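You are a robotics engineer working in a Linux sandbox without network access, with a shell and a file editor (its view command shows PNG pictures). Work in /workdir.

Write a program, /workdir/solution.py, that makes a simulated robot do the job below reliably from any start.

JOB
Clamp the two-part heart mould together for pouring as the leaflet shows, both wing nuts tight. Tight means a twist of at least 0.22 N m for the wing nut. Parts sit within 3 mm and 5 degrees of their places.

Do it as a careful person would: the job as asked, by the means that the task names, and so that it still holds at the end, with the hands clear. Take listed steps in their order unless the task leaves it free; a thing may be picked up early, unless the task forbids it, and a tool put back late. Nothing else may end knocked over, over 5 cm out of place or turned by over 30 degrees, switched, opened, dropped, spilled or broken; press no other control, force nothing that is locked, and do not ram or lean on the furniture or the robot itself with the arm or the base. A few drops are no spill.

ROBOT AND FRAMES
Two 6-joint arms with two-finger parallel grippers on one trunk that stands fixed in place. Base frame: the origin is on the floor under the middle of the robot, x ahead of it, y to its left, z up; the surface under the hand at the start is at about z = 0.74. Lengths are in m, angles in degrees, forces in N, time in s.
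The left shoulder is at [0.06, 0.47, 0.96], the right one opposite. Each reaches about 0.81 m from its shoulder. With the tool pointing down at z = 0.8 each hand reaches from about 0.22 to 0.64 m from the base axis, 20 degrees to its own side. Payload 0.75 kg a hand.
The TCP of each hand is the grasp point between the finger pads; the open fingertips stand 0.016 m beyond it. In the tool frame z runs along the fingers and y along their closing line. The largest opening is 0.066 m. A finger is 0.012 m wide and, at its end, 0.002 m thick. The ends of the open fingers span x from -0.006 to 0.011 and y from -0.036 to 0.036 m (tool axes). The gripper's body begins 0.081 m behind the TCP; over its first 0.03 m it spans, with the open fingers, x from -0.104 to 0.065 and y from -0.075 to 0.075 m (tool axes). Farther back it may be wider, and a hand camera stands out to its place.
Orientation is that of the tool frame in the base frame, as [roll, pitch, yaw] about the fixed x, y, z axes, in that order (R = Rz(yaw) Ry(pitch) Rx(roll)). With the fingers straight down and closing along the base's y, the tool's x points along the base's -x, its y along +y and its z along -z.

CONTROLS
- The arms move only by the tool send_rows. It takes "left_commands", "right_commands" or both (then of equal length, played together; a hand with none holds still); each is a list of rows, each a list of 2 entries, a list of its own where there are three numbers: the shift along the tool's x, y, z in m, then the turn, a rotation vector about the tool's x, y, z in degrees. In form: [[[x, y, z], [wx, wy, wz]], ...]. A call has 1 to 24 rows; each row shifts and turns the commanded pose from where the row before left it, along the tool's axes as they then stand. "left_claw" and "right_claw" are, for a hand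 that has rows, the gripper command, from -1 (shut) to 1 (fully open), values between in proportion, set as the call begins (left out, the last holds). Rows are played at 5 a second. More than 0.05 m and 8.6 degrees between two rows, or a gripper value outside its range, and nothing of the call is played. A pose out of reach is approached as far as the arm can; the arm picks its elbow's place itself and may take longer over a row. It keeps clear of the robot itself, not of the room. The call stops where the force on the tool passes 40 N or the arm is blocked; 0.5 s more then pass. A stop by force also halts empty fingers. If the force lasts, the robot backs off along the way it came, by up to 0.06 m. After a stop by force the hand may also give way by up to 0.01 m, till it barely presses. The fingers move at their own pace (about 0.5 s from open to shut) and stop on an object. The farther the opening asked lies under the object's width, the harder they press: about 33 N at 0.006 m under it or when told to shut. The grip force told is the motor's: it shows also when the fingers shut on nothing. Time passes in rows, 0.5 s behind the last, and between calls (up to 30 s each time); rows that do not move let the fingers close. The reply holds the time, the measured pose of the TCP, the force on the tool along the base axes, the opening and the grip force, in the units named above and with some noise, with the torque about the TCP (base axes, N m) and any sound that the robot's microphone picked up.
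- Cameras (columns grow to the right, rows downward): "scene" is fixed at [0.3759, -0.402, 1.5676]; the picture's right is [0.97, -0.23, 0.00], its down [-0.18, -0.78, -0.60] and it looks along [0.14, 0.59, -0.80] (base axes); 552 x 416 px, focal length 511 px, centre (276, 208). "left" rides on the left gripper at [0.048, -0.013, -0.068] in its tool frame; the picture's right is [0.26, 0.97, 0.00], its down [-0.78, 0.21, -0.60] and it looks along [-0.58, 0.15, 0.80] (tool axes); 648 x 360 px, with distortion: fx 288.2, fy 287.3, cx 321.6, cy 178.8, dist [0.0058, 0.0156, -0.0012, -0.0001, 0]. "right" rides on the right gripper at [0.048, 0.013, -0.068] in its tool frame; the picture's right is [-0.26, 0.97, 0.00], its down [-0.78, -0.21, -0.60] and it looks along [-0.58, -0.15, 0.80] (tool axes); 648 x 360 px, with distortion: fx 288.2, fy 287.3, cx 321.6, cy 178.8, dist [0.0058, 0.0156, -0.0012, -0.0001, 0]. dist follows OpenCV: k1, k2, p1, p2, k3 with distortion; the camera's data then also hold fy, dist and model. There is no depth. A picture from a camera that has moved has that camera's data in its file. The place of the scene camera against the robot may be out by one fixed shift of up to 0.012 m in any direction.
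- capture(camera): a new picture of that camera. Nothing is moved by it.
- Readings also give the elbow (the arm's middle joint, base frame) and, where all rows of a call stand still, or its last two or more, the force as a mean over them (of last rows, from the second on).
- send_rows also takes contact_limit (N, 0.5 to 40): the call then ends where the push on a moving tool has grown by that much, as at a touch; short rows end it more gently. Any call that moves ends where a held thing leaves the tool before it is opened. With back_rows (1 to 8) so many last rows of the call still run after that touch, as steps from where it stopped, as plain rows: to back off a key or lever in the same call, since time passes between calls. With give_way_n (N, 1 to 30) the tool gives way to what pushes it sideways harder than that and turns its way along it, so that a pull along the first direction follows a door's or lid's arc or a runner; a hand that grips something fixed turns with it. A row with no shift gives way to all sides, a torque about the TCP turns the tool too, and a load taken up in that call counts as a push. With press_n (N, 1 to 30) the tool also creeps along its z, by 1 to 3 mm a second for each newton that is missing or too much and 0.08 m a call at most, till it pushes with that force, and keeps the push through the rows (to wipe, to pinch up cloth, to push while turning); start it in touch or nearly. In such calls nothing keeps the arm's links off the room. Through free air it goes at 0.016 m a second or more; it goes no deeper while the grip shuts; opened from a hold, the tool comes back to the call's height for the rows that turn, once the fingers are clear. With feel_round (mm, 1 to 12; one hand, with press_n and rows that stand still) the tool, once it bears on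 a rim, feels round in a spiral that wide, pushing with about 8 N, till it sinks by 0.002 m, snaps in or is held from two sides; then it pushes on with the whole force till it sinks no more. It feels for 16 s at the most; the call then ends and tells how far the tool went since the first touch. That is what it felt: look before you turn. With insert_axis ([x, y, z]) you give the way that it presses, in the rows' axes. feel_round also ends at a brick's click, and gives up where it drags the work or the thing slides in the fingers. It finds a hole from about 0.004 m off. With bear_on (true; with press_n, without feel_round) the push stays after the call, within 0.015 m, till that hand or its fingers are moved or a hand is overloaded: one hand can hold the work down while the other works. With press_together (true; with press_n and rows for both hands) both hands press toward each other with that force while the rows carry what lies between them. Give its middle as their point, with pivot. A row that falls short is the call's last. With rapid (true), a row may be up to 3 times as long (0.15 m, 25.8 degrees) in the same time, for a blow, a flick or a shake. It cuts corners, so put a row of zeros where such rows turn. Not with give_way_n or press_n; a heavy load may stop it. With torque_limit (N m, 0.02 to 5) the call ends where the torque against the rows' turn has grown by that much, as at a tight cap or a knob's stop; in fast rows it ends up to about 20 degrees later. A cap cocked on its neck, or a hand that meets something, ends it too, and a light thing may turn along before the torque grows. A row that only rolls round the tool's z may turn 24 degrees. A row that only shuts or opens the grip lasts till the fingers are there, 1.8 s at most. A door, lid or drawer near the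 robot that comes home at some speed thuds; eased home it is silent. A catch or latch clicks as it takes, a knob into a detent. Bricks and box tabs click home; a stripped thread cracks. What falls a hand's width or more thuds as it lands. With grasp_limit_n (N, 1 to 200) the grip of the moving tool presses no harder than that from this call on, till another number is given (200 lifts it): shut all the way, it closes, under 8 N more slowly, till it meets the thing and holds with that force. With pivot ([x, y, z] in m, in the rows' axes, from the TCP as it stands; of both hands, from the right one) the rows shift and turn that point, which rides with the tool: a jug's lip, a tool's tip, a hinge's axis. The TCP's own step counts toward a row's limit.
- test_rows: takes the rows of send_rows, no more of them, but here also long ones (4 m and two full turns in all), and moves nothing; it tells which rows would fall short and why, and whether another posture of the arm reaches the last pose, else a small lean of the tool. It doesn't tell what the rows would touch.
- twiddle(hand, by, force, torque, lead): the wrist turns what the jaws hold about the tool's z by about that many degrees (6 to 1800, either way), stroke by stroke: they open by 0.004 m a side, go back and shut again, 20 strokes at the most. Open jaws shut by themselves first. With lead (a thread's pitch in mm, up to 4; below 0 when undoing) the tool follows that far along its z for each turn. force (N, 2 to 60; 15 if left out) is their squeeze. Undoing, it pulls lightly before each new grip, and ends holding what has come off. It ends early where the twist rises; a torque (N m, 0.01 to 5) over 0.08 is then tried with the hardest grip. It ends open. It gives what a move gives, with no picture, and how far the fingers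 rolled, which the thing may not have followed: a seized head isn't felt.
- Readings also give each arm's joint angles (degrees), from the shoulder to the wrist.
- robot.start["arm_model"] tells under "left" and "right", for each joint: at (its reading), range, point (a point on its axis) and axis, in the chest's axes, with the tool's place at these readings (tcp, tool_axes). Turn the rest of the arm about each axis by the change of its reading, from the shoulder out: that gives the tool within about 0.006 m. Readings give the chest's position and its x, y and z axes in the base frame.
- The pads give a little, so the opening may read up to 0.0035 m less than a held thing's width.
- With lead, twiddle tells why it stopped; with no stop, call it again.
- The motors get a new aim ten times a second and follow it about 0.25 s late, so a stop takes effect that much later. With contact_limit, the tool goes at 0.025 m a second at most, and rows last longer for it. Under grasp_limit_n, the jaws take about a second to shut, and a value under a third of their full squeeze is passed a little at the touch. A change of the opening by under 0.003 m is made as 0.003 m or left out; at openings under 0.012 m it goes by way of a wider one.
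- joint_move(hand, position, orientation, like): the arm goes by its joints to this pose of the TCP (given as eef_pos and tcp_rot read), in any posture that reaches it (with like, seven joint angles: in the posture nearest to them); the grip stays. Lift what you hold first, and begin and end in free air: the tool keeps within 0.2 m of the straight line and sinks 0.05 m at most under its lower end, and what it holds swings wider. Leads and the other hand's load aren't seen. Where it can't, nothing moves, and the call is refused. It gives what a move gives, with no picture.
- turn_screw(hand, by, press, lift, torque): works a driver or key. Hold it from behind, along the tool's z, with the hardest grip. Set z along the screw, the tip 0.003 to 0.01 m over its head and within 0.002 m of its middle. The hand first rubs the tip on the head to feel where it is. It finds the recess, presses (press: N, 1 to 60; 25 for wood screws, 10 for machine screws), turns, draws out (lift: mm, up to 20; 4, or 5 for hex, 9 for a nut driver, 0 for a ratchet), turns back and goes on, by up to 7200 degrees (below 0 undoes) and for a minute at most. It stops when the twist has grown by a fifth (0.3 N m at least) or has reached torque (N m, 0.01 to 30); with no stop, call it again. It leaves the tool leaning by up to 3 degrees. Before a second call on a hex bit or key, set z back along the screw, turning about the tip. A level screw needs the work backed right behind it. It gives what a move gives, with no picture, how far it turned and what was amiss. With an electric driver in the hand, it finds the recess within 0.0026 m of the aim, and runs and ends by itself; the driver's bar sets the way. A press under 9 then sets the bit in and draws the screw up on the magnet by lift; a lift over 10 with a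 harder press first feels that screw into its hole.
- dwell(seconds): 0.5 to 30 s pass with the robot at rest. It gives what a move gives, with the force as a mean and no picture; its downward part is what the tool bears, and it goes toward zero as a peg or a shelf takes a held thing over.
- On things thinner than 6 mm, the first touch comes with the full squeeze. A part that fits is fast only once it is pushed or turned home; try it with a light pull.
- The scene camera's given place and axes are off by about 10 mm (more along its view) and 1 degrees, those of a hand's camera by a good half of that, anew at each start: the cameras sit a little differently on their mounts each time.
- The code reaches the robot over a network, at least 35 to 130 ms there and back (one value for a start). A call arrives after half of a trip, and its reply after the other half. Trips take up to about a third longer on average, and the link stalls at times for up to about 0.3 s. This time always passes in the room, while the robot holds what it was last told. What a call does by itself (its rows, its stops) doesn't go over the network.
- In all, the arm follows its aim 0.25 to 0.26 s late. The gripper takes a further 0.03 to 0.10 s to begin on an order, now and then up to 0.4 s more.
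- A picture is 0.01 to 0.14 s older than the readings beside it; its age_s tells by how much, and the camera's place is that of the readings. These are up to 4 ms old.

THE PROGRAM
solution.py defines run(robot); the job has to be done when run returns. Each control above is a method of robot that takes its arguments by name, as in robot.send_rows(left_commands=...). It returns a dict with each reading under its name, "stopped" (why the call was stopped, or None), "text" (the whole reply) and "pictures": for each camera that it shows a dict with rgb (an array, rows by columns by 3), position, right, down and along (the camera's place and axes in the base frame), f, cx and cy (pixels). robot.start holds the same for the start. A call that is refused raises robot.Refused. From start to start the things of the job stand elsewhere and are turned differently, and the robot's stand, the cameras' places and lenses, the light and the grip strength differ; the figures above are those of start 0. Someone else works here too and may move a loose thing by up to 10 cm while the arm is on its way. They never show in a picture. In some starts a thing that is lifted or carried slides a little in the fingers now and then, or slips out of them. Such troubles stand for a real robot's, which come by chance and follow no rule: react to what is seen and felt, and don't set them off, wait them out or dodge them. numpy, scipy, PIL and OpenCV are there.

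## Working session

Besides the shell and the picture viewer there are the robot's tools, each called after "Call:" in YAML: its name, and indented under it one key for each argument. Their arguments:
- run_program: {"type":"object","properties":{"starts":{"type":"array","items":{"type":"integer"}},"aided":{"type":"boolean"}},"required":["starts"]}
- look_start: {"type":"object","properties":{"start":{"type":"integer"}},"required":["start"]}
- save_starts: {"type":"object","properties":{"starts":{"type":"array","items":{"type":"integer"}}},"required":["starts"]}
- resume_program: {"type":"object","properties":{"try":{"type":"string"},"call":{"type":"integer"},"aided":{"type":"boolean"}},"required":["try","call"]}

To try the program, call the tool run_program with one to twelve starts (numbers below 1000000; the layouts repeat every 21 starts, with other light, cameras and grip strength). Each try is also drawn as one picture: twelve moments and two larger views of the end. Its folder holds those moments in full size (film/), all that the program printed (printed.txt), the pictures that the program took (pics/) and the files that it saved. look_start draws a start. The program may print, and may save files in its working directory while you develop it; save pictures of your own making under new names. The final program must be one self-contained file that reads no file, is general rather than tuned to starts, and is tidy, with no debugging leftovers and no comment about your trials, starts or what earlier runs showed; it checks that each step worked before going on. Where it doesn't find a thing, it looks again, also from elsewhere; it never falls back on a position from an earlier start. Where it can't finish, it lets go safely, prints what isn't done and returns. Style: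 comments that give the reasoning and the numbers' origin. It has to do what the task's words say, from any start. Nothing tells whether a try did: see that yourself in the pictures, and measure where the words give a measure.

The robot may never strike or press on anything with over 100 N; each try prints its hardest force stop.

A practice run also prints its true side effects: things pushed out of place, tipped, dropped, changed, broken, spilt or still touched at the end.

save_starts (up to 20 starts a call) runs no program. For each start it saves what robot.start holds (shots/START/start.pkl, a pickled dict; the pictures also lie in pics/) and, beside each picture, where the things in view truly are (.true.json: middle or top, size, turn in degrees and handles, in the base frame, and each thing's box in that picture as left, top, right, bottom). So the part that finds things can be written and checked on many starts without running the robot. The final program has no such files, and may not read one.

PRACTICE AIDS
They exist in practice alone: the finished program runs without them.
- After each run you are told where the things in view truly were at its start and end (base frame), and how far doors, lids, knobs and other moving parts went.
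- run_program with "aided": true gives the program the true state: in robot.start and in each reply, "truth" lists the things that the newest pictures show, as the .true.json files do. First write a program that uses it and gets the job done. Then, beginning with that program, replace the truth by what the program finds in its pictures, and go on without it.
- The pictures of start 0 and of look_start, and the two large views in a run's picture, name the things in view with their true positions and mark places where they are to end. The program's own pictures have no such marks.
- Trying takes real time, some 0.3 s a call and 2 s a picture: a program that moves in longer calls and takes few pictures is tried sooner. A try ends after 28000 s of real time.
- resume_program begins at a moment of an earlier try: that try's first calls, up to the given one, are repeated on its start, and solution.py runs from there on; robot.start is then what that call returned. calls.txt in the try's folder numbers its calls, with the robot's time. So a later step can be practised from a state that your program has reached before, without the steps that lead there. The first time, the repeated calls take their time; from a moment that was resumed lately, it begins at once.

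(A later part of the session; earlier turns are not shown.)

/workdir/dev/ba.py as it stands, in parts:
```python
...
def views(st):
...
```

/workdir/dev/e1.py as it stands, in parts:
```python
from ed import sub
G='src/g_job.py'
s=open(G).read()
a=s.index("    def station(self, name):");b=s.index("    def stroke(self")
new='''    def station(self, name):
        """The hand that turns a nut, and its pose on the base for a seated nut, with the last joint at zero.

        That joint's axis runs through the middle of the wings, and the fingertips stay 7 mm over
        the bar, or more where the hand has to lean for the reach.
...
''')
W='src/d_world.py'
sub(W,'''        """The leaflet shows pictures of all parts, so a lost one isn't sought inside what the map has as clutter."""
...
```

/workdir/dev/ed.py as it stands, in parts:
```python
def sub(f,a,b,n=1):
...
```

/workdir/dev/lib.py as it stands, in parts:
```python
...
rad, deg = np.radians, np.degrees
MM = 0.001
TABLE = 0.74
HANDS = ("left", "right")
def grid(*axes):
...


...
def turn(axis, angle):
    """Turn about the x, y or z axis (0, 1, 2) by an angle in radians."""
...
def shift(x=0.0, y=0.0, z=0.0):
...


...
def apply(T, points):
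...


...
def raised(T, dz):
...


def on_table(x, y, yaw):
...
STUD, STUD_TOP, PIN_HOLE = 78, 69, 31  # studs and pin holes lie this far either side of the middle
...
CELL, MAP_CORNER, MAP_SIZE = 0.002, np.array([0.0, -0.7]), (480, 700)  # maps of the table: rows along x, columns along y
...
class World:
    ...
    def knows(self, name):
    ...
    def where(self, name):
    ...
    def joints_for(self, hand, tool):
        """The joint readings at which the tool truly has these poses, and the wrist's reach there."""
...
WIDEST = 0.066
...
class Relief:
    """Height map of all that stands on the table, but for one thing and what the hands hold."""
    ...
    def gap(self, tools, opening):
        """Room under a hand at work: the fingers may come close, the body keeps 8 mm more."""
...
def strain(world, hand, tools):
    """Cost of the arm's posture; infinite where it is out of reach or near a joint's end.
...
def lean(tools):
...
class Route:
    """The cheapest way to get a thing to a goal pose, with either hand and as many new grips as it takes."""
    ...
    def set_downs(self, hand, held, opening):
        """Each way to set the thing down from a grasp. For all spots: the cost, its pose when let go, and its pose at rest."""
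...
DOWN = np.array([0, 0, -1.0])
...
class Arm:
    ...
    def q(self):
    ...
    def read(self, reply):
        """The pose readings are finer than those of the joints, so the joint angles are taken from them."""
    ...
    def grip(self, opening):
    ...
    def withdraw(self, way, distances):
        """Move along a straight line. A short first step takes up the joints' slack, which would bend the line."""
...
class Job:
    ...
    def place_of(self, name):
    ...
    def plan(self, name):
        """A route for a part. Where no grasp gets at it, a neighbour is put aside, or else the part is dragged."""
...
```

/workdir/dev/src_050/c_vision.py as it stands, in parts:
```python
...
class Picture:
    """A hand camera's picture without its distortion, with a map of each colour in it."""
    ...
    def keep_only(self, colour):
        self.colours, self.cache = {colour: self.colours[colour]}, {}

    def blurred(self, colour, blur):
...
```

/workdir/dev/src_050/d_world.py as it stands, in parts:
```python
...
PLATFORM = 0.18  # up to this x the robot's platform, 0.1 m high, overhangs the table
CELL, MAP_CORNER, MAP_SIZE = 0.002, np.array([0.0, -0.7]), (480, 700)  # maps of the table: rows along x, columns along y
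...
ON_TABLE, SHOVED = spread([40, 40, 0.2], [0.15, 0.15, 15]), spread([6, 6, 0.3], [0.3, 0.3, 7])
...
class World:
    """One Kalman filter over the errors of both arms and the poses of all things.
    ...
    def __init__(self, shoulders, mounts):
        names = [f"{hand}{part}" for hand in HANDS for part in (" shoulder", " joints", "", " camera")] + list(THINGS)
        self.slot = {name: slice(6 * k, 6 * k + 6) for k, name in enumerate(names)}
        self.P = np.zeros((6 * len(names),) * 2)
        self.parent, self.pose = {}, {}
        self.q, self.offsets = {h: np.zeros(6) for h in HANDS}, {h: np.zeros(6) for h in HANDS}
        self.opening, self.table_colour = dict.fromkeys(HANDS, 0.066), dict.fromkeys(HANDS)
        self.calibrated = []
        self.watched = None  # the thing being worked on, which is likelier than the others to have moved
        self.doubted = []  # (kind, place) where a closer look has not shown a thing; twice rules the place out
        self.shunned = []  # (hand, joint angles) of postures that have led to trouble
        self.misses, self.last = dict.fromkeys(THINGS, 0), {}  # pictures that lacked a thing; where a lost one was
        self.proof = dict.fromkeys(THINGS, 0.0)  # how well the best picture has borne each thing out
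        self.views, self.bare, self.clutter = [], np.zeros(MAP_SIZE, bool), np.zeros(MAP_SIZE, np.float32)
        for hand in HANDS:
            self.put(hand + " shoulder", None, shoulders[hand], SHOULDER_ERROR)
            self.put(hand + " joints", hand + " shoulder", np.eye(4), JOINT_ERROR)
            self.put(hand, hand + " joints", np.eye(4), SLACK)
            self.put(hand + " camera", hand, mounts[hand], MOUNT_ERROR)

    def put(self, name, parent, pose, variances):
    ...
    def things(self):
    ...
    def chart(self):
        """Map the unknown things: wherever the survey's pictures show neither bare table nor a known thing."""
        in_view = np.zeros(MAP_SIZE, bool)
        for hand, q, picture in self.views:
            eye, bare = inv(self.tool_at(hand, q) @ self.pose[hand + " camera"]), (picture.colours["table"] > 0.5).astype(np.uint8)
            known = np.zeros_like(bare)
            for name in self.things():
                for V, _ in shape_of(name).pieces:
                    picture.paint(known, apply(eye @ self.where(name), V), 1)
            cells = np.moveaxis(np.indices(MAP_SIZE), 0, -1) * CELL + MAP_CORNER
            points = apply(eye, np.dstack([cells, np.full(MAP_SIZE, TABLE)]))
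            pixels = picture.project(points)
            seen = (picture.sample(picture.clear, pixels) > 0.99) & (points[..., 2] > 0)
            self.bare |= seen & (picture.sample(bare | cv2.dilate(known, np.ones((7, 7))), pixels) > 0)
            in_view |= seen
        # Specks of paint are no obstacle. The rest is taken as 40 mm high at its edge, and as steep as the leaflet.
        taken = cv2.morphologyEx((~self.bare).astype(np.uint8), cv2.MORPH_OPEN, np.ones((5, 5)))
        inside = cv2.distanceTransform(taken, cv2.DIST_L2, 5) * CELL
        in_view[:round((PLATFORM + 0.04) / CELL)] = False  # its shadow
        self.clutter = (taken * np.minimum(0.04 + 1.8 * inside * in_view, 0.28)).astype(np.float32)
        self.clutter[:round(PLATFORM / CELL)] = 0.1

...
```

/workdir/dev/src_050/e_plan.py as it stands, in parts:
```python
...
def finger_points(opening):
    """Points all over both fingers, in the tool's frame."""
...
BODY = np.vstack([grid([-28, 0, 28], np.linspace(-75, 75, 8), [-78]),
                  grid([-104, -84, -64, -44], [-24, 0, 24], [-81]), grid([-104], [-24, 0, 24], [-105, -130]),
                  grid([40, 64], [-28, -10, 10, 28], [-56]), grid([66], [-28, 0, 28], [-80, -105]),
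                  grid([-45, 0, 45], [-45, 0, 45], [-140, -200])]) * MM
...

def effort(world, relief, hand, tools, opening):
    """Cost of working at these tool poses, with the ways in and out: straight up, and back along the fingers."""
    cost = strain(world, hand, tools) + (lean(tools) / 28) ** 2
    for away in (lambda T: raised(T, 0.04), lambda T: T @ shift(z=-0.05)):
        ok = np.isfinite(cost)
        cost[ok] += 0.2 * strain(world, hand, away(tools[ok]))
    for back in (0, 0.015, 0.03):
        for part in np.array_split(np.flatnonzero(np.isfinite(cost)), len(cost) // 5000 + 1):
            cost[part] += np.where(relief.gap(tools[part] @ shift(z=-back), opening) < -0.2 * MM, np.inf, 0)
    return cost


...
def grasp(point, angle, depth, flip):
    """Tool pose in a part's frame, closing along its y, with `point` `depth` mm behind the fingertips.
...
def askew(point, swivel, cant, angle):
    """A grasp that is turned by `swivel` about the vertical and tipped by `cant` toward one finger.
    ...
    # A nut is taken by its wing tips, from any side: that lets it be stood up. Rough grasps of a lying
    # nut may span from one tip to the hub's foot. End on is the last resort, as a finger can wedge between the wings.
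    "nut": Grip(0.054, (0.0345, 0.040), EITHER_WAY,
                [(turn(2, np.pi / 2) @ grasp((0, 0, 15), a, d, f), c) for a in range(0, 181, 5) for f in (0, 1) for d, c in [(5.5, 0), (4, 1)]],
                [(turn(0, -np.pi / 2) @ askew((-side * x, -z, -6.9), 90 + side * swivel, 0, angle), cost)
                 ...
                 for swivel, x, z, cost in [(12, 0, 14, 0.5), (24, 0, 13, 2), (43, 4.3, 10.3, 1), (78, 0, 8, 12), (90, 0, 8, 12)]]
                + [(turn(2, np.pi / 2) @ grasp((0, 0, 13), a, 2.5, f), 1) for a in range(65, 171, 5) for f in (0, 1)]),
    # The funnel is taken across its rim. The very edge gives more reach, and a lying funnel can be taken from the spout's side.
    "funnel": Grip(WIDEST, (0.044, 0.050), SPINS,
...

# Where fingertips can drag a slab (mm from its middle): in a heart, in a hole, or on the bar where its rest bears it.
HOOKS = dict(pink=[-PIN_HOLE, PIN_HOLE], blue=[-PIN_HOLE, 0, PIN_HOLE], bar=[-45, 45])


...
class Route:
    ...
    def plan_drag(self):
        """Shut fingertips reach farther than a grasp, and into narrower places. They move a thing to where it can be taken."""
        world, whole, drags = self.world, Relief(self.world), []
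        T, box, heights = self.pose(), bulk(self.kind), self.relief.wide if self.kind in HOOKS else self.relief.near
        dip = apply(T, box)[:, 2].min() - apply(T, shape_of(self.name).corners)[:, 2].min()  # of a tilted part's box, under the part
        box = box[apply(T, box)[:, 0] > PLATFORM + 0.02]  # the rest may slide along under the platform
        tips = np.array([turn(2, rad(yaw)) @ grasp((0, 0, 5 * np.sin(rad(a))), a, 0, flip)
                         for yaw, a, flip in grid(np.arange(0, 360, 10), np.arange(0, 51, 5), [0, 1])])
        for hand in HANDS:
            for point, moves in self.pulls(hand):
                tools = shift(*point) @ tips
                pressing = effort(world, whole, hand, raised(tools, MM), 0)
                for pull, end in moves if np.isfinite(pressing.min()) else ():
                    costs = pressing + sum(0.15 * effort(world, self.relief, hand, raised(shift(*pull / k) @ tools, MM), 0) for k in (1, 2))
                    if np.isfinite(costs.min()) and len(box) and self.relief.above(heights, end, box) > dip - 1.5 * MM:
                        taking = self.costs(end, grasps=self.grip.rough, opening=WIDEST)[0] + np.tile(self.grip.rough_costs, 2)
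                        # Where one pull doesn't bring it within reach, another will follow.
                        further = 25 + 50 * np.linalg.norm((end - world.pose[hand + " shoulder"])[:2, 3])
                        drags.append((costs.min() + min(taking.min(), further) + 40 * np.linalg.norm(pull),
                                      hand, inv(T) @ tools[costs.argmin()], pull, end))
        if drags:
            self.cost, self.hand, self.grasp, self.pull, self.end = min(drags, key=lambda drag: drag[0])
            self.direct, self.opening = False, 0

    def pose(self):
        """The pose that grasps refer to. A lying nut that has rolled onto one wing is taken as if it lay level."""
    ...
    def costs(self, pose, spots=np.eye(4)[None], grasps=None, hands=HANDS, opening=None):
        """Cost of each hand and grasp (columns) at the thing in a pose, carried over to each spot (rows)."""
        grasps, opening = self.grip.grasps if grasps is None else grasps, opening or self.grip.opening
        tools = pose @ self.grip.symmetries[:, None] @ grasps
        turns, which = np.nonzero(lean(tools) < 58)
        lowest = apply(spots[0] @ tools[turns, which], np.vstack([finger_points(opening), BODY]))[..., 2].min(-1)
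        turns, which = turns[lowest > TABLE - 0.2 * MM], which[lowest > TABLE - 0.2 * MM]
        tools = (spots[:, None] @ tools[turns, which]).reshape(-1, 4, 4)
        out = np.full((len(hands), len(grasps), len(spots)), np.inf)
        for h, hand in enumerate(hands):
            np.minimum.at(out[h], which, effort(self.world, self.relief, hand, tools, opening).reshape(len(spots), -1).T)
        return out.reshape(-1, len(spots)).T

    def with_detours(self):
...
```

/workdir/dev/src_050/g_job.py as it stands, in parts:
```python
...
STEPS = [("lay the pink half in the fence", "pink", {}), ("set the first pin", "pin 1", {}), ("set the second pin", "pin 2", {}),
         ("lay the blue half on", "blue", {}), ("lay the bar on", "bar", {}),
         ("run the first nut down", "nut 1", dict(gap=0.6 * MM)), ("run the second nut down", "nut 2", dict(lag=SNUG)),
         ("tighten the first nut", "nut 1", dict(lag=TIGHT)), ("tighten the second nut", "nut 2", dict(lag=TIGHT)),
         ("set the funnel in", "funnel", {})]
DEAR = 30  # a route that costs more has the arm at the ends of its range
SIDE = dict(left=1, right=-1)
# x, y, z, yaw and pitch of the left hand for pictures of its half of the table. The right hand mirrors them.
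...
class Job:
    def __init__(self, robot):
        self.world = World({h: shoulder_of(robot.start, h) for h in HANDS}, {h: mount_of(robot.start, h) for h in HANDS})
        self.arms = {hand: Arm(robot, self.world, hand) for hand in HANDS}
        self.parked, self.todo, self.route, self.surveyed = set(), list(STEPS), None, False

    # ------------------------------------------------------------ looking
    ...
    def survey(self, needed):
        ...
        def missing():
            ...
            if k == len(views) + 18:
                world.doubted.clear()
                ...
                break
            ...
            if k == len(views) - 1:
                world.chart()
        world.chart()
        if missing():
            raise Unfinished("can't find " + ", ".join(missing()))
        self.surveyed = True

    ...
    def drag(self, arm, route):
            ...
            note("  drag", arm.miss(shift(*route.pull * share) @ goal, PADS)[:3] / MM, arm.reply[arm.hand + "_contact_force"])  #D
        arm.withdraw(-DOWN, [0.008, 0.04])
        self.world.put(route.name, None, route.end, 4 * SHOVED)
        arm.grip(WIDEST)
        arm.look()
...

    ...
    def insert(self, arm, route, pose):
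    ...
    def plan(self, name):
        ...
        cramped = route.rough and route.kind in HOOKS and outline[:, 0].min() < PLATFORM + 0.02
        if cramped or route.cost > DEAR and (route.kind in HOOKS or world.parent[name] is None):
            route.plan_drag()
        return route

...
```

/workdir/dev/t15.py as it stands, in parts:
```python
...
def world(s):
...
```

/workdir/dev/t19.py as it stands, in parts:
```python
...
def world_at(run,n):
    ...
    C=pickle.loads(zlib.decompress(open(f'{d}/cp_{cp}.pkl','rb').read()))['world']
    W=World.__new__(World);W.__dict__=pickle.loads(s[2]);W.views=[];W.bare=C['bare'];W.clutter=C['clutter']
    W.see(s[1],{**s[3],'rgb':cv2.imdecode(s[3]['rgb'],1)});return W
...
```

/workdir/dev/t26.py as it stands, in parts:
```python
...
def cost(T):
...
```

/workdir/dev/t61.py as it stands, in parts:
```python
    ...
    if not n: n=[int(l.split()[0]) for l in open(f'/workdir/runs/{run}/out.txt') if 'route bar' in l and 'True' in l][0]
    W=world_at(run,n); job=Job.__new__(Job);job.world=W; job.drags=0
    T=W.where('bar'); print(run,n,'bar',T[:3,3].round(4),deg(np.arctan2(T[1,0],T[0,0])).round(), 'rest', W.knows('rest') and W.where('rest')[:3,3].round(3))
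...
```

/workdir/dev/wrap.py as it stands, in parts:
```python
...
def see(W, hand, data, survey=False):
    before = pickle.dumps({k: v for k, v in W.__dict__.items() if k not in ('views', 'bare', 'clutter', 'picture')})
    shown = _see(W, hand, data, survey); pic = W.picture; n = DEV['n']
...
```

```bash
cd /workdir/dev; export OMP_NUM_THREADS=1; sed -n 78,95p src/d_world.py; grep -n "\.rgb" src/*.py | cut -c1-140; cat > /tmp/e.py <<'E'
from ed import sub
sub('c_vision.py','''        self.colours, self.cache = {colour: self.colours[colour]}, {}
''','''        self.colours, self.cache, self.rgb = {colour: self.colours[colour]}, {}, None
''')
sub('d_world.py','''        self.views, self.bare, self.clutter = [], np.zeros(MAP_SIZE, bool), np.zeros(MAP_SIZE, np.float32)
''','''        self.views, self.clutter = [], np.zeros(MAP_SIZE, np.float32)
        self.viewed, self.bare = np.zeros(MAP_SIZE, bool), np.zeros(MAP_SIZE, bool)
''')
sub('d_world.py','''        in_view = np.zeros(MAP_SIZE, bool)
''','')
sub('d_world.py','''            in_view |= seen
''','''            self.viewed |= seen
''')
sub('d_world.py','''        taken = cv2.morphologyEx((~self.bare).astype(np.uint8), cv2.MORPH_OPEN, np.ones((5, 5)))
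        inside = cv2.distanceTransform(taken, cv2.DIST_L2, 5) * CELL
        in_view[:round((PLATFORM + 0.04) / CELL)] = False  # its shadow
        self.clutter = (taken * np.minimum(0.04 + 1.8 * inside * in_view, 0.28)).astype(np.float32)
''','''        taken = cv2.morphologyEx((~self.bare).astype(np.uint8), cv2.MORPH_OPEN, np.ones((5, 5)))
        taken[:round((PLATFORM + 0.04) / CELL)] = 0  # its shadow
        inside = cv2.distanceTransform(taken, cv2.DIST_L2, 5) * CELL
        self.clutter = (taken * np.minimum(0.04 + 1.8 * inside * self.viewed, 0.28)).astype(np.float32)
''')
sub('g_job.py','''        world.chart()
        if missing():
''','''        world.chart()
        world.views.clear()
        if missing():
''')
sub('e_plan.py','''np.array_split(np.flatnonzero(np.isfinite(cost)), len(cost) // 5000 + 1):''','''batches(np.flatnonzero(np.isfinite(cost)), 1000):''')
sub('e_plan.py','''def effort(world, relief, hand, tools, opening):''','''def batches(items, size):
    """The items some at a time, which keeps the arrays small."""
    return [items[k:k + size] for k in range(0, len(items), size)]


def effort(world, relief, hand, tools, opening):''')
sub('e_plan.py','''        tools = (spots[:, None] @ tools[turns, which]).reshape(-1, 4, 4)
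        out = np.full((len(hands), len(grasps), len(spots)), np.inf)
        for h, hand in enumerate(hands):
            np.minimum.at(out[h], which, effort(self.world, self.relief, hand, tools, opening).reshape(len(spots), -1).T)
        return out.reshape(-1, len(spots)).T
''','''        out = np.full((len(spots), len(hands), len(grasps)), np.inf)
        for some in batches(np.arange(len(spots)), 20000 // len(which) + 1) if len(which) else ():
            carried = (spots[some, None] @ tools[turns, which]).reshape(-1, 4, 4)
            for h, hand in enumerate(hands):
                costs = effort(self.world, self.relief, hand, carried, opening).reshape(len(some), -1)
                np.minimum.at(out[:, h], (some[:, None], which), costs)
        return out.reshape(len(spots), -1)
''')
sub('e_plan.py','''        lowest = apply(spots[0] @ tools[turns, which], np.vstack([finger_points(opening), BODY]))[..., 2].min(-1)
''','''        lowest = (spots[0] @ tools[turns, which])[:, 2] @ np.insert(np.vstack([finger_points(opening), BODY]), 3, 1, axis=1).T
        lowest = lowest.min(-1)
''')
# standing nut across its hub
sub('e_plan.py','''    # nut may span from one tip to the hub's foot. End on is the last resort, as a finger can wedge between the wings.
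''','''    # nut may span from one tip to the hub's foot. End on is the last resort, as a finger can wedge between the wings.
    # Where there is no room at the wing tips of a standing nut, it is fetched by its hub.
''')
sub('e_plan.py','''                + [(turn(2, np.pi / 2) @ grasp((0, 0, 13), a, 2.5, f), 1) for a in range(65, 171, 5) for f in (0, 1)]),''',
'''                + [(turn(2, np.pi / 2) @ grasp((0, 0, 13), a, 2.5, f), 1) for a in range(65, 171, 5) for f in (0, 1)]
                + [(askew((0, 0, 1.5), 0, 0, a), 6) for a in range(-40, 41, 5)]),''')
# hooks
sub('e_plan.py','''# Where fingertips can drag a slab (mm from its middle): in a heart, in a hole, or on the bar where its rest bears it.
HOOKS = dict(pink=[-PIN_HOLE, PIN_HOLE], blue=[-PIN_HOLE, 0, PIN_HOLE], bar=[-45, 45])
''','''# Where fingertips can drag a slab (mm from its middle): in a heart, in a hole, or on the bar where its rest bears it.
HOOKS = dict(pink=[-PIN_HOLE, PIN_HOLE], blue=[-PIN_HOLE, 0, PIN_HOLE], bar=[-45, 45, -STUD, STUD])
''')
sub('e_plan.py','''                pressing = effort(world, whole, hand, raised(tools, MM), 0)
''','''                seesaws = np.linalg.norm(point[:2] - T[:2, 3]) > 0.06  # the bar's ends overhang its rest
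                pressing = effort(world, whole, hand, raised(tools, MM), 0) + 15 * seesaws
''')
sub('e_plan.py','''                        further = 25 + 50 * np.linalg.norm((end - world.pose[hand + " shoulder"])[:2, 3])
''','''                        far, close = np.linalg.norm((end - world.pose[hand + " shoulder"])[:2, 3]), max(PLATFORM + 0.1 - end[0, 3], 0)
                        further = 25 + 50 * far + 300 * close
''')
sub('g_job.py','''DEAR = 30  # a route that costs more has the arm at the ends of its range
''','''# A route that costs more has the arm at the ends of its range. A slab is then held by a corner, from which it squirts away.
DEAR, DEAR_FOR_SLABS = 30, 23
''')
sub('g_job.py','''        if cramped or route.cost > DEAR and (route.kind in HOOKS or world.parent[name] is None):
            route.plan_drag()
''','''        dear = DEAR_FOR_SLABS + 2 * self.drags.count(name) if route.kind in HOOKS else DEAR
        if cramped or route.cost > dear and (route.kind in HOOKS or world.parent[name] is None):
            route.plan_drag()
''')
sub('g_job.py','''        self.parked, self.todo, self.route, self.surveyed = set(), list(STEPS), None, False
''','''        self.parked, self.todo, self.drags, self.route, self.surveyed = set(), list(STEPS), [], None, False
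''')
sub('g_job.py','''        arm.withdraw(-DOWN, [0.008, 0.04])
        self.world.put(route.name, None, route.end, 4 * SHOVED)
''','''        self.drags.append(route.name)
        arm.withdraw(-DOWN, [0.008, 0.04])
        self.world.put(route.name, None, route.end, 4 * SHOVED)
''')
E
PYTHONPATH=. python /tmp/e.py; cat >> wrap.py <<'E'
Picture.keep_only = lambda p, colour: p.__dict__.update(colours={colour: p.colours[colour]}, cache={})
E
sed -i "s/if k not in ('views', 'bare', 'clutter', 'picture')/if k not in ('views', 'bare', 'viewed', 'clutter', 'picture')/" wrap.py
./mk.py; sed -i "s/W.clutter=C\['clutter'\]/W.clutter=C['clutter'];W.viewed=C.get('viewed',C['bare']);W.clutter[90:110]=0/" t19.py; sed -i 's/job.world=W$/job.world=W;job.drags=[]/' t62.py; python t62.py | tail -5; grep -n "^CELL\|CELL =\|MAP_CORNER.*=" src/*.py | head -3
```

```text
        self.slot = {name: slice(6 * k, 6 * k + 6) for k, name in enumerate(names)}
        self.P = np.zeros((6 * len(names),) * 2)
        self.parent, self.pose = {}, {}
        self.q, self.offsets = {h: np.zeros(6) for h in HANDS}, {h: np.zeros(6) for h in HANDS}
        self.opening, self.table_colour = dict.fromkeys(HANDS, 0.066), dict.fromkeys(HANDS)
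        self.calibrated = []
        self.watched = None  # the thing being worked on, which is likelier than the others to have moved
        self.doubted = []  # (kind, place) where a closer look has not shown a thing; twice rules the place out
        self.shunned = []  # (hand, joint angles) of postures that have led to trouble
        self.misses, self.last = dict.fromkeys(THINGS, 0), {}  # pictures that lacked a thing; where a lost one was
        self.proof = dict.fromkeys(THINGS, 0.0)  # how well the best picture has borne each thing out
        self.views, self.bare, self.clutter = [], np.zeros(MAP_SIZE, bool), np.zeros(MAP_SIZE, np.float32)
        for hand in HANDS:
            self.put(hand + " shoulder", None, shoulders[hand], SHOULDER_ERROR)
            self.put(hand + " joints", hand + " shoulder", np.eye(4), JOINT_ERROR)
            self.put(hand, hand + " joints", np.eye(4), SLACK)
            self.put(hand + " camera", hand, mounts[hand], MOUNT_ERROR)

src/c_vision.py:26:        self.rgb = cv2.GaussianBlur(rgb, (0, 0), 0.6)
src/c_vision.py:157:    rgb = sum(picture.sample(picture.rgb, line + k * side) for k in (-1, 0, 1)) / 3
nut 2 8.413086413686518 plan peak MB 40 9.8
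nut 2 68.92795931141899 plan peak MB 40 10.7
bar 21.210218622404685 plan peak MB 40 2.1
funnel 9.467540609913899 plan peak MB 20 7.0
pin 1 3.8227540291908273 plan peak MB 6 0.0
src/d_world.py:53:CELL, MAP_CORNER, MAP_SIZE = 0.002, np.array([0.0, -0.7]), (480, 700)  # maps of the table: rows along x, columns along y
```

```bash
cd /workdir/dev; export OMP_NUM_THREADS=1; cat > t60.py <<'E'
from t19 import *
W=world_at('050_start254',564)
job=Job.__new__(Job);job.world=W;job.drags=[]
R=Route(W,'nut 2',job.place_of('nut 2'));print(R.cost,R.rough,R.hand,lean(R.grasp))
T=R.pose()
gs=R.grip.rough[-17:]
tools=(T@R.grip.symmetries[:,None]@gs).reshape(-1,4,4)
for h in HANDS:
    s=strain(W,h,tools); g=R.relief.gap(tools,WIDEST); q,r=W.joints_for(h,tools); e=effort(W,R.relief,h,tools,WIDEST)
    for k in range(0,len(tools),2): print(h,lean(tools[k]).round(),tools[k][:3,2].round(2),tools[k][:3,0].round(1),deg(q[k]).round(),(g[k]*1000).round(1),s[k].round(1),e[k].round(1))
E
python t60.py
```

```text
inf False left 0.0
left 40.0 [ 0.64 -0.04 -0.77] [-0.8  0.  -0.6] [ -83.   35.  115.   63.   44. -140.] -86.8 0.8 inf
left 30.0 [ 0.5  -0.03 -0.87] [-0.9  0.1 -0.5] [ -79.   32.  114.   50.   38. -124.] -71.6 0.5 inf
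left 20.0 [ 0.34 -0.02 -0.94] [-0.9  0.1 -0.3] [ -74.   31.  112.   32.   35. -103.] -57.5 0.2 inf
left 10.0 [ 0.17 -0.01 -0.98] [-1.   0.1 -0.2] [-69.  31. 108.  13.  37. -83.] -44.8 0.0 inf
left 0.0 [ 0.  0. -1.] [-1.   0.1 -0. ] [-64.  33. 104.  -2.  43. -66.] -38.5 0.0 inf
left 10.0 [-0.17  0.01 -0.98] [-1.   0.1  0.2] [-60.  36.  99. -13.  51. -55.] -38.5 0.0 inf
left 20.0 [-0.34  0.02 -0.94] [-0.9  0.1  0.3] [-56.  40.  93. -20.  61. -47.] -38.5 0.1 inf
left 30.0 [-0.5   0.03 -0.87] [-0.9  0.1  0.5] [-53.  45.  86. -26.  71. -42.] -38.5 0.1 inf
left 40.0 [-0.64  0.04 -0.77] [-0.8  0.   0.6] [-50.  51.  79. -31.  81. -40.] -38.5 0.2 inf
left 35.0 [-0.57  0.04 -0.82] [ 0.8 -0.1 -0.6] [-52.  47.  84. -29.  75. 139.] -38.5 0.2 inf
left 25.0 [-0.42  0.03 -0.91] [ 0.9 -0.1 -0.4] [-55.  42.  91. -24.  65. 135.] -38.5 0.1 inf
left 15.0 [-0.26  0.02 -0.97] [ 1.  -0.1 -0.3] [-59.  37.  97. -17.  55. 129.] -38.5 0.1 inf
left 5.0 [-0.09  0.01 -1.  ] [ 1.  -0.1 -0.1] [-63.  34. 103.  -8.  46. 120.] -38.5 0.0 inf
left 5.0 [ 0.09 -0.01 -1.  ] [ 1.  -0.1  0.1] [-67.  32. 107.   5.  39. 105.] -38.5 0.0 inf
left 15.0 [ 0.26 -0.02 -0.97] [ 1.  -0.1  0.3] [-72.  31. 111.  23.  35.  86.] -38.8 0.1 inf
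left 25.0 [ 0.42 -0.03 -0.91] [ 0.9 -0.1  0.4] [-77.  32. 113.  42.  36.  64.] -61.3 0.4 inf
left 35.0 [ 0.57 -0.04 -0.82] [ 0.8 -0.1  0.6] [-82.  34. 115.  58.  41.  46.] -85.3 0.7 inf
right 40.0 [ 0.64 -0.04 -0.77] [-0.8  0.  -0.6] [ 86.  65.  50. -43.  71. 106.] -86.8 2.1 inf
right 30.0 [ 0.5  -0.03 -0.87] [-0.9  0.1 -0.5] [ 83.  63.  50. -32.  69.  99.] -71.6 1.9 inf
right 20.0 [ 0.34 -0.02 -0.94] [-0.9  0.1 -0.3] [ 80.  62.  49. -21.  68.  91.] -57.5 2.0 inf
right 10.0 [ 0.17 -0.01 -0.98] [-1.   0.1 -0.2] [ 76.  63.  45. -11.  70.  84.] -44.8 2.5 inf
right 0.0 [ 0.  0. -1.] [-1.   0.1 -0. ] [72. 65. 40. -0. 75. 77.] -38.5 3.6 inf
right 10.0 [-0.17  0.01 -0.98] [-1.   0.1  0.2] [69. 70. 31. 10. 82. 72.] -38.5 inf inf
right 20.0 [-0.34  0.02 -0.94] [-0.9  0.1  0.3] [66. 80. 12. 19. 95. 71.] -38.5 inf inf
right 30.0 [-0.5   0.03 -0.87] [-0.9  0.1  0.5] [63. 82. 12. 28. 98. 68.] -38.5 inf inf
right 40.0 [-0.64  0.04 -0.77] [-0.8  0.   0.6] [ 60.  84.  12.  36. 102.  67.] -38.5 inf inf
right 35.0 [-0.57  0.04 -0.82] [ 0.8 -0.1 -0.6] [  62.   82.   12.   32.  100. -112.] -38.5 inf inf
right 25.0 [-0.42  0.03 -0.91] [ 0.9 -0.1 -0.4] [  65.   81.   12.   23.   96. -110.] -38.5 inf inf
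right 15.0 [-0.26  0.02 -0.97] [ 1.  -0.1 -0.3] [  68.   72.   26.   14.   86. -109.] -38.5 inf inf
right 5.0 [-0.09  0.01 -1.  ] [ 1.  -0.1 -0.1] [  71.   66.   38.    5.   77. -106.] -38.5 inf inf
right 5.0 [ 0.09 -0.01 -1.  ] [ 1.  -0.1  0.1] [ 75.  63.  44.  -5.  72. -99.] -38.5 2.8 inf
right 15.0 [ 0.26 -0.02 -0.97] [ 1.  -0.1  0.3] [ 78.  62.  48. -16.  69. -92.] -38.8 2.1 inf
right 25.0 [ 0.42 -0.03 -0.91] [ 0.9 -0.1  0.4] [ 82.  62.  50. -27.  68. -84.] -61.3 1.9 inf
right 35.0 [ 0.57 -0.04 -0.82] [ 0.8 -0.1  0.6] [ 85.  64.  50. -38.  70. -76.] -85.3 2.0 inf
```

```bash
cd /workdir/dev; export OMP_NUM_THREADS=1; cat > t63.py <<'E'
from t19 import *
import glob
ims=[]
for run,n in (('050_start254',564),('050_start244',100),('050_start260',100)):
    W=world_at(run,n); H=Relief(W).near-TABLE
    im=cv2.applyColorMap(np.clip(H/0.12*255,0,255).astype(np.uint8),cv2.COLORMAP_JET)[::-1,::-1].copy()
    if W.knows('nut 2'): p=W.where('nut 2')[:2,3]; i,j=((p-MAP_CORNER)/CELL).astype(int); cv2.circle(im,(MAP_SIZE[1]-1-j,MAP_SIZE[0]-1-i),15,(255,255,255),1)
    ims.append(im[:,80:620])
cv2.imwrite('/workdir/view/a.png',np.hstack(ims))
E
python t63.py
```

```text
(no output)
```

View /workdir/view/a.png

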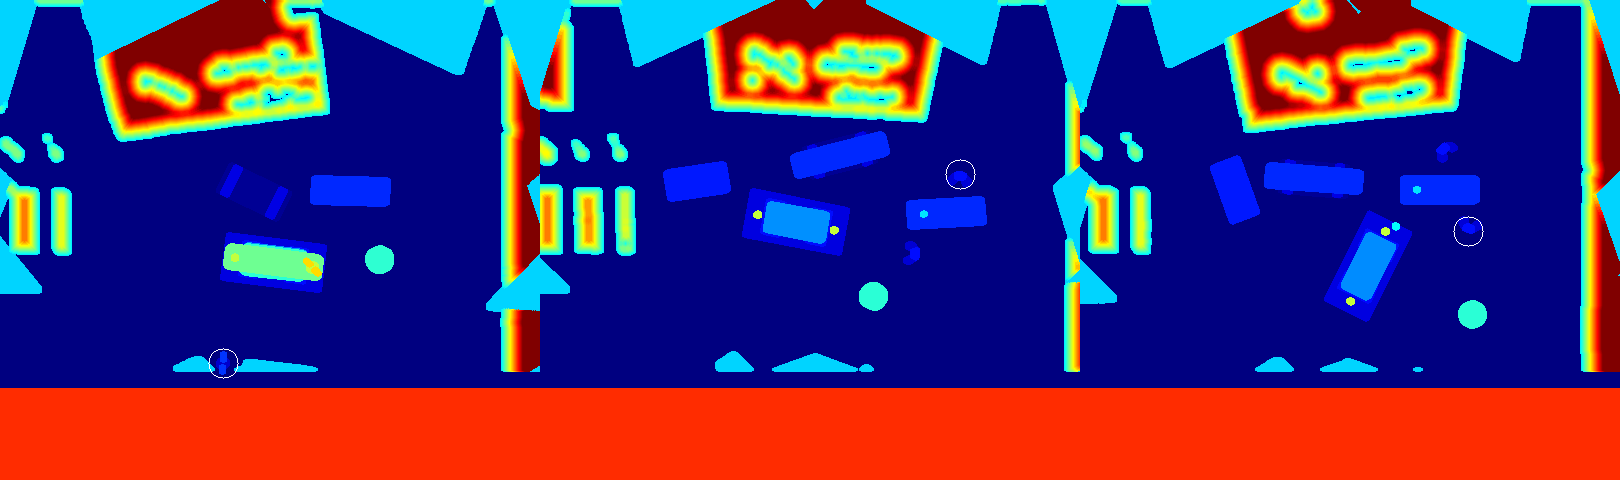

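```bash
cd /workdir/dev; export OMP_NUM_THREADS=1; cat > /tmp/e.py <<'E'
from ed import sub
sub('d_world.py','''        taken[:round((PLATFORM + 0.04) / CELL)] = 0  # its shadow
''','''        taken[:round((PLATFORM + 0.04) / CELL)] = 0  # the platform's shadow
        taken[:round((PLATFORM + 0.09) / CELL)] &= self.viewed[:round((PLATFORM + 0.09) / CELL)]  # and what it hides
''')
E
PYTHONPATH=. python /tmp/e.py; ./mk.py; sed -i "s/W.clutter\[90:110\]=0/W.clutter[90:135]=0/" t19.py; cat > t60.py <<'E'
from t19 import *
W=world_at('050_start254',564)
job=Job.__new__(Job);job.world=W;job.drags=[]
T0=W.pose['nut 2'].copy()
for x,y,yaw in ((0.23,0.09,-4),(0.22,0.0,0),(0.22,0.0,90),(0.215,-0.1,45),(0.23,0.3,0)):
    W.pose['nut 2']=on_table(x,y,rad(yaw)); t=time.time()
    R=job.plan('nut 2');print(x,y,yaw,R.cost.round(1),R.rough,R.hand,lean(R.grasp).round(),R.pull,round(time.time()-t,1))
# bar states
d='/workdir/runs/050_start269'
C=pickle.loads(zlib.decompress(open(f'{d}/cp_347.pkl','rb').read()))['world']
W=World.__new__(World);W.__dict__=C;W.clutter[90:135]=0;job.world=W
T=W.where('bar');print(T[:3,3].round(4),deg(np.arctan2(T[1,0],T[0,0])),W.parent['bar'],W.parent.get('rest'))
P=W.pose['bar'].copy()
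offs,sw=[0,30,55,76],[0,10,20,28]
G=grid(np.r_[offs,-np.array(offs[1:])],[-1,1.8,3.5],np.r_[sw,-np.array(sw[1:])],[0,-6,6,-12,12],[0,-15,15,-30,30,-36,36,-40,40,-44,44,-48,48])
for dx,dy,dyaw in ((0,0,0),(-5,-5,0),(-10,-8,-5),(-14,-12,-8),(-20,-15,-10),(23,36,-34)):
    W.pose['bar']=shift(dx*MM,dy*MM)@P@turn(2,rad(dyaw))
    R=Route(W,'bar',job.place_of('bar'));c=R.cost
    k=[i for i,g in enumerate(R.grip.rough) if np.allclose(g,R.grasp)]
    R=job.plan('bar');print(dx,dy,dyaw,round(c,1),k and G[k[0]],'->',R.hand,round(R.cost,1),R.pull,(R.grasp[:3,3]*1e3).round(),lean(R.grasp).round())
E
python t60.py
```

```text
0.23 0.09 -4 14.3 True left 10.0 None 9.5
0.22 0.0 0 14.5 True right 15.0 None 9.5
0.22 0.0 90 0.3 False left 5.0 None 0.0
0.215 -0.1 45 10.9 False right 50.0 None 9.4
0.23 0.3 0 14.4 True left 10.0 None 9.5
[ 0.66 -0.06  0.75] 105.70981971983457 None None
0 0 0 inf [] -> right 12.8 [-0.04 -0.    0.  ] [-47.   8.  26.] 40.0
-5 -5 0 inf [] -> right 11.3 [-0.04 -0.    0.  ] [-46.  13.  22.] 40.0
-10 -8 -5 27.7 [ 55.    3.5 -28.   12.   40. ] -> right 9.7 [-0.04 -0.    0.  ] [-48.   8.  26.] 40.0
-14 -12 -8 20.7 [ 76.    1.8 -28.    6.   40. ] -> right 20.7 None [79. -7. 12.] 40.0
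-20 -15 -10 18.9 [ 76.    1.8 -20.    6.   40. ] -> right 18.9 None [82. -6. 12.] 40.0
23 36 -34 18.7 [-76.    3.5 -10.   -6.  -48. ] -> right 18.7 None [-83.   3.  17.] 48.0
```

```bash
cd /workdir/dev; grep -n "rest" src/[bd]_*.py | grep -v "resting\|rest is\|at rest" | cut -c1-200; sed -n '/def attach/,/def chart/p' src/d_world.py | head -120
```

```text
src/b_models.py:60:        other.pieces, other.lines = ([(V * scale, *rest) for V, *rest in parts] for parts in (self.pieces, self.lines))
src/b_models.py:93:    "rest": Shape(None, [(V, None) for V in [slab(130, 60, 1, 0, 2.5)] + RAILS], middle=6),  # the bar starts out on it
src/d_world.py:50:THINGS = ("base", "pink", "blue", "bar", "block", "funnel") + PINS + NUTS + ("rest",)
src/d_world.py:145:    def restore(self, state):
src/d_world.py:303:                nearest = middle * np.clip(centre @ middle / (middle @ middle), 0, 1)
src/d_world.py:304:                if np.linalg.norm(centre - nearest) < shape_of(name).radius + shape_of(other).radius:
src/d_world.py:344:                    self.restore(before)
src/d_world.py:345:            self.restore(best)
src/d_world.py:395:            self.restore(before)
src/d_world.py:434:            for other in filter(self.knows, (*SLABS, "rest")):
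src/d_world.py:453:            for floor, rest in itertools.product(self.floors(name, eye[:3, 3], ray), RESTS[kind]):
src/d_world.py:454:                upright = rest[2, 2] ** 2 > 0.99
src/d_world.py:455:                height = apply(rest, shape.middle[None])[0, 2] * (1 + (upright and kind == "pin"))  # only a pin's top has its colour
src/d_world.py:463:                    poses = on_table(*places.T, rad(yaw)) @ raised(rest, floor)
src/d_world.py:485:        self.restore(before)
src/d_world.py:494:            self.put("rest", name, shift(z=-12 * MM), spread(0.1, 0.1))
src/d_world.py:495:            self.attach("rest", None)
    def attach(self, name, parent):
        """Let a thing move with another parent from now on, where it is."""
        pose, J = self.relative(parent, name)
        F = np.eye(len(self.P))
        F[self.slot[name]] = J
        self.P, self.parent[name], self.pose[name] = F @ self.P @ F.T, parent, pose

    def clamp(self, name, hand):
        """The shut pads have centred a thing between them and turned it flush with them. A nut's wing tips stick as they are."""
        self.attach(name, hand)
        R = self.pose[name][:3, :3]
        across = {"nut": np.eye(3)[1], **dict.fromkeys(ROUND, [0, 1, 0] - R[1, 2] * R[:, 2])}.get(kind_of(name), R[:, 1])
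        axis = np.cross(across / np.linalg.norm(across), [0, np.sign(across[1]), 0])
        flush = twist(np.r_[PADS, axis / np.sinc(np.arcsin(np.linalg.norm(axis)) / np.pi)]) @ shift(*-PADS) @ self.pose[name]
        flush[1, 3] = 0
        index = np.arange(len(self.P))[self.slot[name]][[1, 3, 5]]
        self.pose[name], self.P[index], self.P[:, index] = flush, 0, 0
        self.loosen(name, GRIPPED.get(kind_of(name), GRIPPED[None]))

    def moved(self, hand, q):
        keep, slot = np.exp(-np.linalg.norm(q - self.q[hand]) / 0.4), self.slot[hand]
        self.q[hand], self.pose[hand] = q, twist(untwist(self.pose[hand]) * keep)
        self.P[slot] *= keep
        self.P[:, slot] *= keep
        self.loosen(hand, SLACK * (1 - keep**2))

    def joints_for(self, hand, tool):
        """The joint readings at which the tool truly has these poses, and the wrist's reach there."""
        q, reach = inverse(inv(self.pose[hand + " shoulder"]) @ tool @ inv(self.pose[hand]))
        return q - self.offsets[hand], reach

    def tool_at(self, hand, q):
        return self.pose[hand + " shoulder"] @ forward(q + self.offsets[hand]) @ self.pose[hand]

    def fuse(self, camera, name, sighting, floor):
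        """Iterated Kalman update. `floor` is the error of a sighting that no number of edges averages out."""
        soften = np.linalg.inv(np.eye(6) + sighting.information @ floor)
        information, pull = soften @ sighting.information, soften @ sighting.pull
        poses, offsets, x = dict(self.pose), dict(self.offsets), np.zeros(len(self.P))
        for _ in range(3):
            pose, J = self.relative(camera, name)
            gain = self.P @ J.T @ np.linalg.inv(np.eye(6) + information @ J @ self.P @ J.T)
            x = gain @ (pull + information @ (difference(sighting.pose, pose) + J @ x))
            self.pose = {n: nudged(T, x[self.slot[n]]) for n, T in poses.items()}
            self.offsets = {h: offsets[h] + x[self.slot[h + " joints"]] for h in HANDS}
        self.P -= gain @ information @ J @ self.P
        self.P = (self.P + self.P.T) / 2

    # ------------------------------------------------------------ looking

    def see(self, hand, data, survey=False):
        """Update everything that a picture shows and search it for what is missing. Gives the names of what it shows."""
        picture, camera = Picture(data, self.table_colour[hand]), hand + " camera"
        self.table_colour[hand] = picture.table_colour
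        self.picture, picture.sightings = picture, {}  #D
        if not self.held(hand):
            self.calibrate(picture, hand)
        picture.hide_fingers(inv(self.pose[camera]), self.opening[hand])
        self.follow_mould(picture, camera)
        shown = [name for name in self.things() if shape_of(name).colour and self.knows(name) and self.follow(picture, camera, name)]
        shown += [name for name in THINGS[:-1] if name not in self.pose and self.discover(picture, camera, name)]
        if survey:
            # A poor fit may be a look-alike, so the search for a better one goes on.
            shown += [name for name in THINGS[:-1] if 0 < self.proof[name] < 0.8 and self.parent[name] is None
                      and self.discover(picture, camera, name)]
            self.views.append((hand, self.q[hand], picture))
            picture.keep_only("table")
        return shown

    def chart(self):
```

```bash
cd /workdir/dev; export OMP_NUM_THREADS=1; sed -n 486,496p src/d_world.py; cat > t60.py <<'E'
from t19 import *
job=Job.__new__(Job);job.drags=[]
d='/workdir/runs/050_start269'
C=pickle.loads(zlib.decompress(open(f'{d}/cp_347.pkl','rb').read()))['world']
W=World.__new__(World);W.__dict__=C;W.clutter[90:135]=0;job.world=W
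P=W.pose['bar'].copy();print(W.knows('rest'),W.pose['rest'][:3,3].round(4),P[:3,3].round(4),W.things())
for dx,dy,dyaw,dz in ((23,36,-34,0),(23,36,-34,-1),(23,36,-34,-2),(30,40,-34,0),(35,40,-34,0),(30,0,0,0),(45,0,0,0)):
    W.pose['bar']=shift(dx*MM,dy*MM,dz*MM)@P@turn(2,rad(dyaw))
    R=Route(W,'bar',job.place_of('bar'));c=R.cost
    R=job.plan('bar');print(dx,dy,dyaw,dz,round(c,1),'->',R.hand,round(R.cost,1),R.pull,(R.grasp[:3,3]*1e3).round(),lean(R.grasp).round())
E
python t60.py
```

```text
        if best is None or best[2] and best[1].support < (0.6 if name in NUTS else 0.72):
            return False
        self.proof[name], sighting, parent, pose, variances = best
        self.put(name, parent, pose, variances if parent else np.maximum(variances, ON_TABLE))
        self.fuse(camera, face, sighting, sighting.floor)
        picture.sightings[face] = sighting  #D
        note("  found", name, round(self.proof[name], 2), self.where(name)[:3, 3].round(3))  #D
        if name == "bar" and name not in self.last:
            self.put("rest", name, shift(z=-12 * MM), spread(0.1, 0.1))
            self.attach("rest", None)
        return True
True [ 0.66 -0.06  0.74] [ 0.66 -0.06  0.75] ['base', 'pink', 'blue', 'bar', 'block', 'funnel', 'pin 1', 'pin 2', 'nut 1', 'nut 2', 'rest']
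23 36 -34 0 18.7 -> right 18.7 None [-83.   3.  17.] 48.0
23 36 -34 -1 18.7 -> right 18.7 None [-83.   3.  17.] 48.0
23 36 -34 -2 18.7 -> right 18.7 None [-83.   3.  17.] 48.0
30 40 -34 0 20.2 -> right 20.2 None [-80.   3.  21.] 48.0
35 40 -34 0 21.0 -> right 21.0 None [-80.   5.  17.] 48.0
30 0 0 0 inf -> left inf None [-11.   0.  19.] 50.0
45 0 0 0 inf -> left inf None [-11.   0.  19.] 50.0
```

```bash
cd /workdir/dev; export OMP_NUM_THREADS=1; cat > t60.py <<'E'
from t19 import *
job=Job.__new__(Job);job.drags=[]
d='/workdir/runs/050_start269'
for free in (0,1):
  C=pickle.loads(zlib.decompress(open(f'{d}/cp_347.pkl','rb').read()))['world']
  W=World.__new__(World);W.__dict__=C;job.world=W
  if free: W.clutter[90:135]=0
  P=W.pose['bar'].copy()
  for dx,dy,dyaw,dz in ((23,36,-34,0),(23,36,146,0)):
    W.pose['bar']=shift(dx*MM,dy*MM,dz*MM)@P@turn(2,rad(dyaw))
    R=Route(W,'bar',job.place_of('bar'));c=R.cost
    f=R.costs(R.pose(),grasps=R.grip.rough,opening=WIDEST)[0]+np.tile(R.grip.rough_costs,2)
    print(np.sort(f)[:10], np.isfinite(f).sum())
    R=job.plan('bar');print(free,dx,dy,dyaw,dz,round(c,1),'->',R.hand,round(R.cost,1),R.pull,(R.grasp[:3,3]*1e3).round(),lean(R.grasp).round())
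    if R.rough:
        for costs,puts,rests in R.set_downs(R.hand,R.grasp,WIDEST):
            print([(puts[k][:2,3].round(2),costs[k].round(1)) for k in np.argsort(costs)[:4]], np.isfinite(costs).sum())
    R.plan_drag(); print('drag',R.cost,R.pull,(R.grasp[:3,3]*1e3).round(),lean(R.grasp).round())
E
python t60.py
```

```text
[7.84 7.97 8.15 8.75 8.75 8.92 8.93 8.94 8.95 9.11] 30
0 23 36 -34 0 18.7 -> right 18.7 None [-83.   3.  17.] 48.0
[(array([ 0.33, -0.28]), np.float64(10.1)), (array([ 0.33, -0.31]), np.float64(10.1)), (array([ 0.33, -0.25]), np.float64(10.2)), (array([ 0.33, -0.34]), np.float64(10.2))] 37
drag 25.384359487325238 [-0.03 -0.02  0.  ] [-84.   5.  26.] 40.0
[7.84 7.97 8.15 8.75 8.75 8.92 8.93 8.94 8.95 9.11] 30
0 23 36 146 0 18.7 -> right 18.7 None [-83.   3.  17.] 48.0
[(array([ 0.33, -0.28]), np.float64(10.1)), (array([ 0.33, -0.31]), np.float64(10.1)), (array([ 0.33, -0.25]), np.float64(10.2)), (array([ 0.33, -0.34]), np.float64(10.2))] 37
drag 25.384359487325238 [-0.03 -0.02  0.  ] [84. -5. 26.] 40.0
[7.84 7.97 8.15 8.75 8.75 8.92 8.93 8.94 8.95 9.11] 30
1 23 36 -34 0 18.7 -> right 18.7 None [-83.   3.  17.] 48.0
[(array([ 0.33, -0.28]), np.float64(10.1)), (array([ 0.33, -0.31]), np.float64(10.1)), (array([ 0.33, -0.25]), np.float64(10.2)), (array([ 0.33, -0.34]), np.float64(10.2))] 78
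drag 25.384359487325238 [-0.03 -0.02  0.  ] [-84.   5.  26.] 40.0
[7.84 7.97 8.15 8.75 8.75 8.92 8.93 8.94 8.95 9.11] 30
1 23 36 146 0 18.7 -> right 18.7 None [-83.   3.  17.] 48.0
[(array([ 0.33, -0.28]), np.float64(10.1)), (array([ 0.33, -0.31]), np.float64(10.1)), (array([ 0.33, -0.25]), np.float64(10.2)), (array([ 0.33, -0.34]), np.float64(10.2))] 78
drag 25.384359487325238 [-0.03 -0.02  0.  ] [84. -5. 26.] 40.0
```

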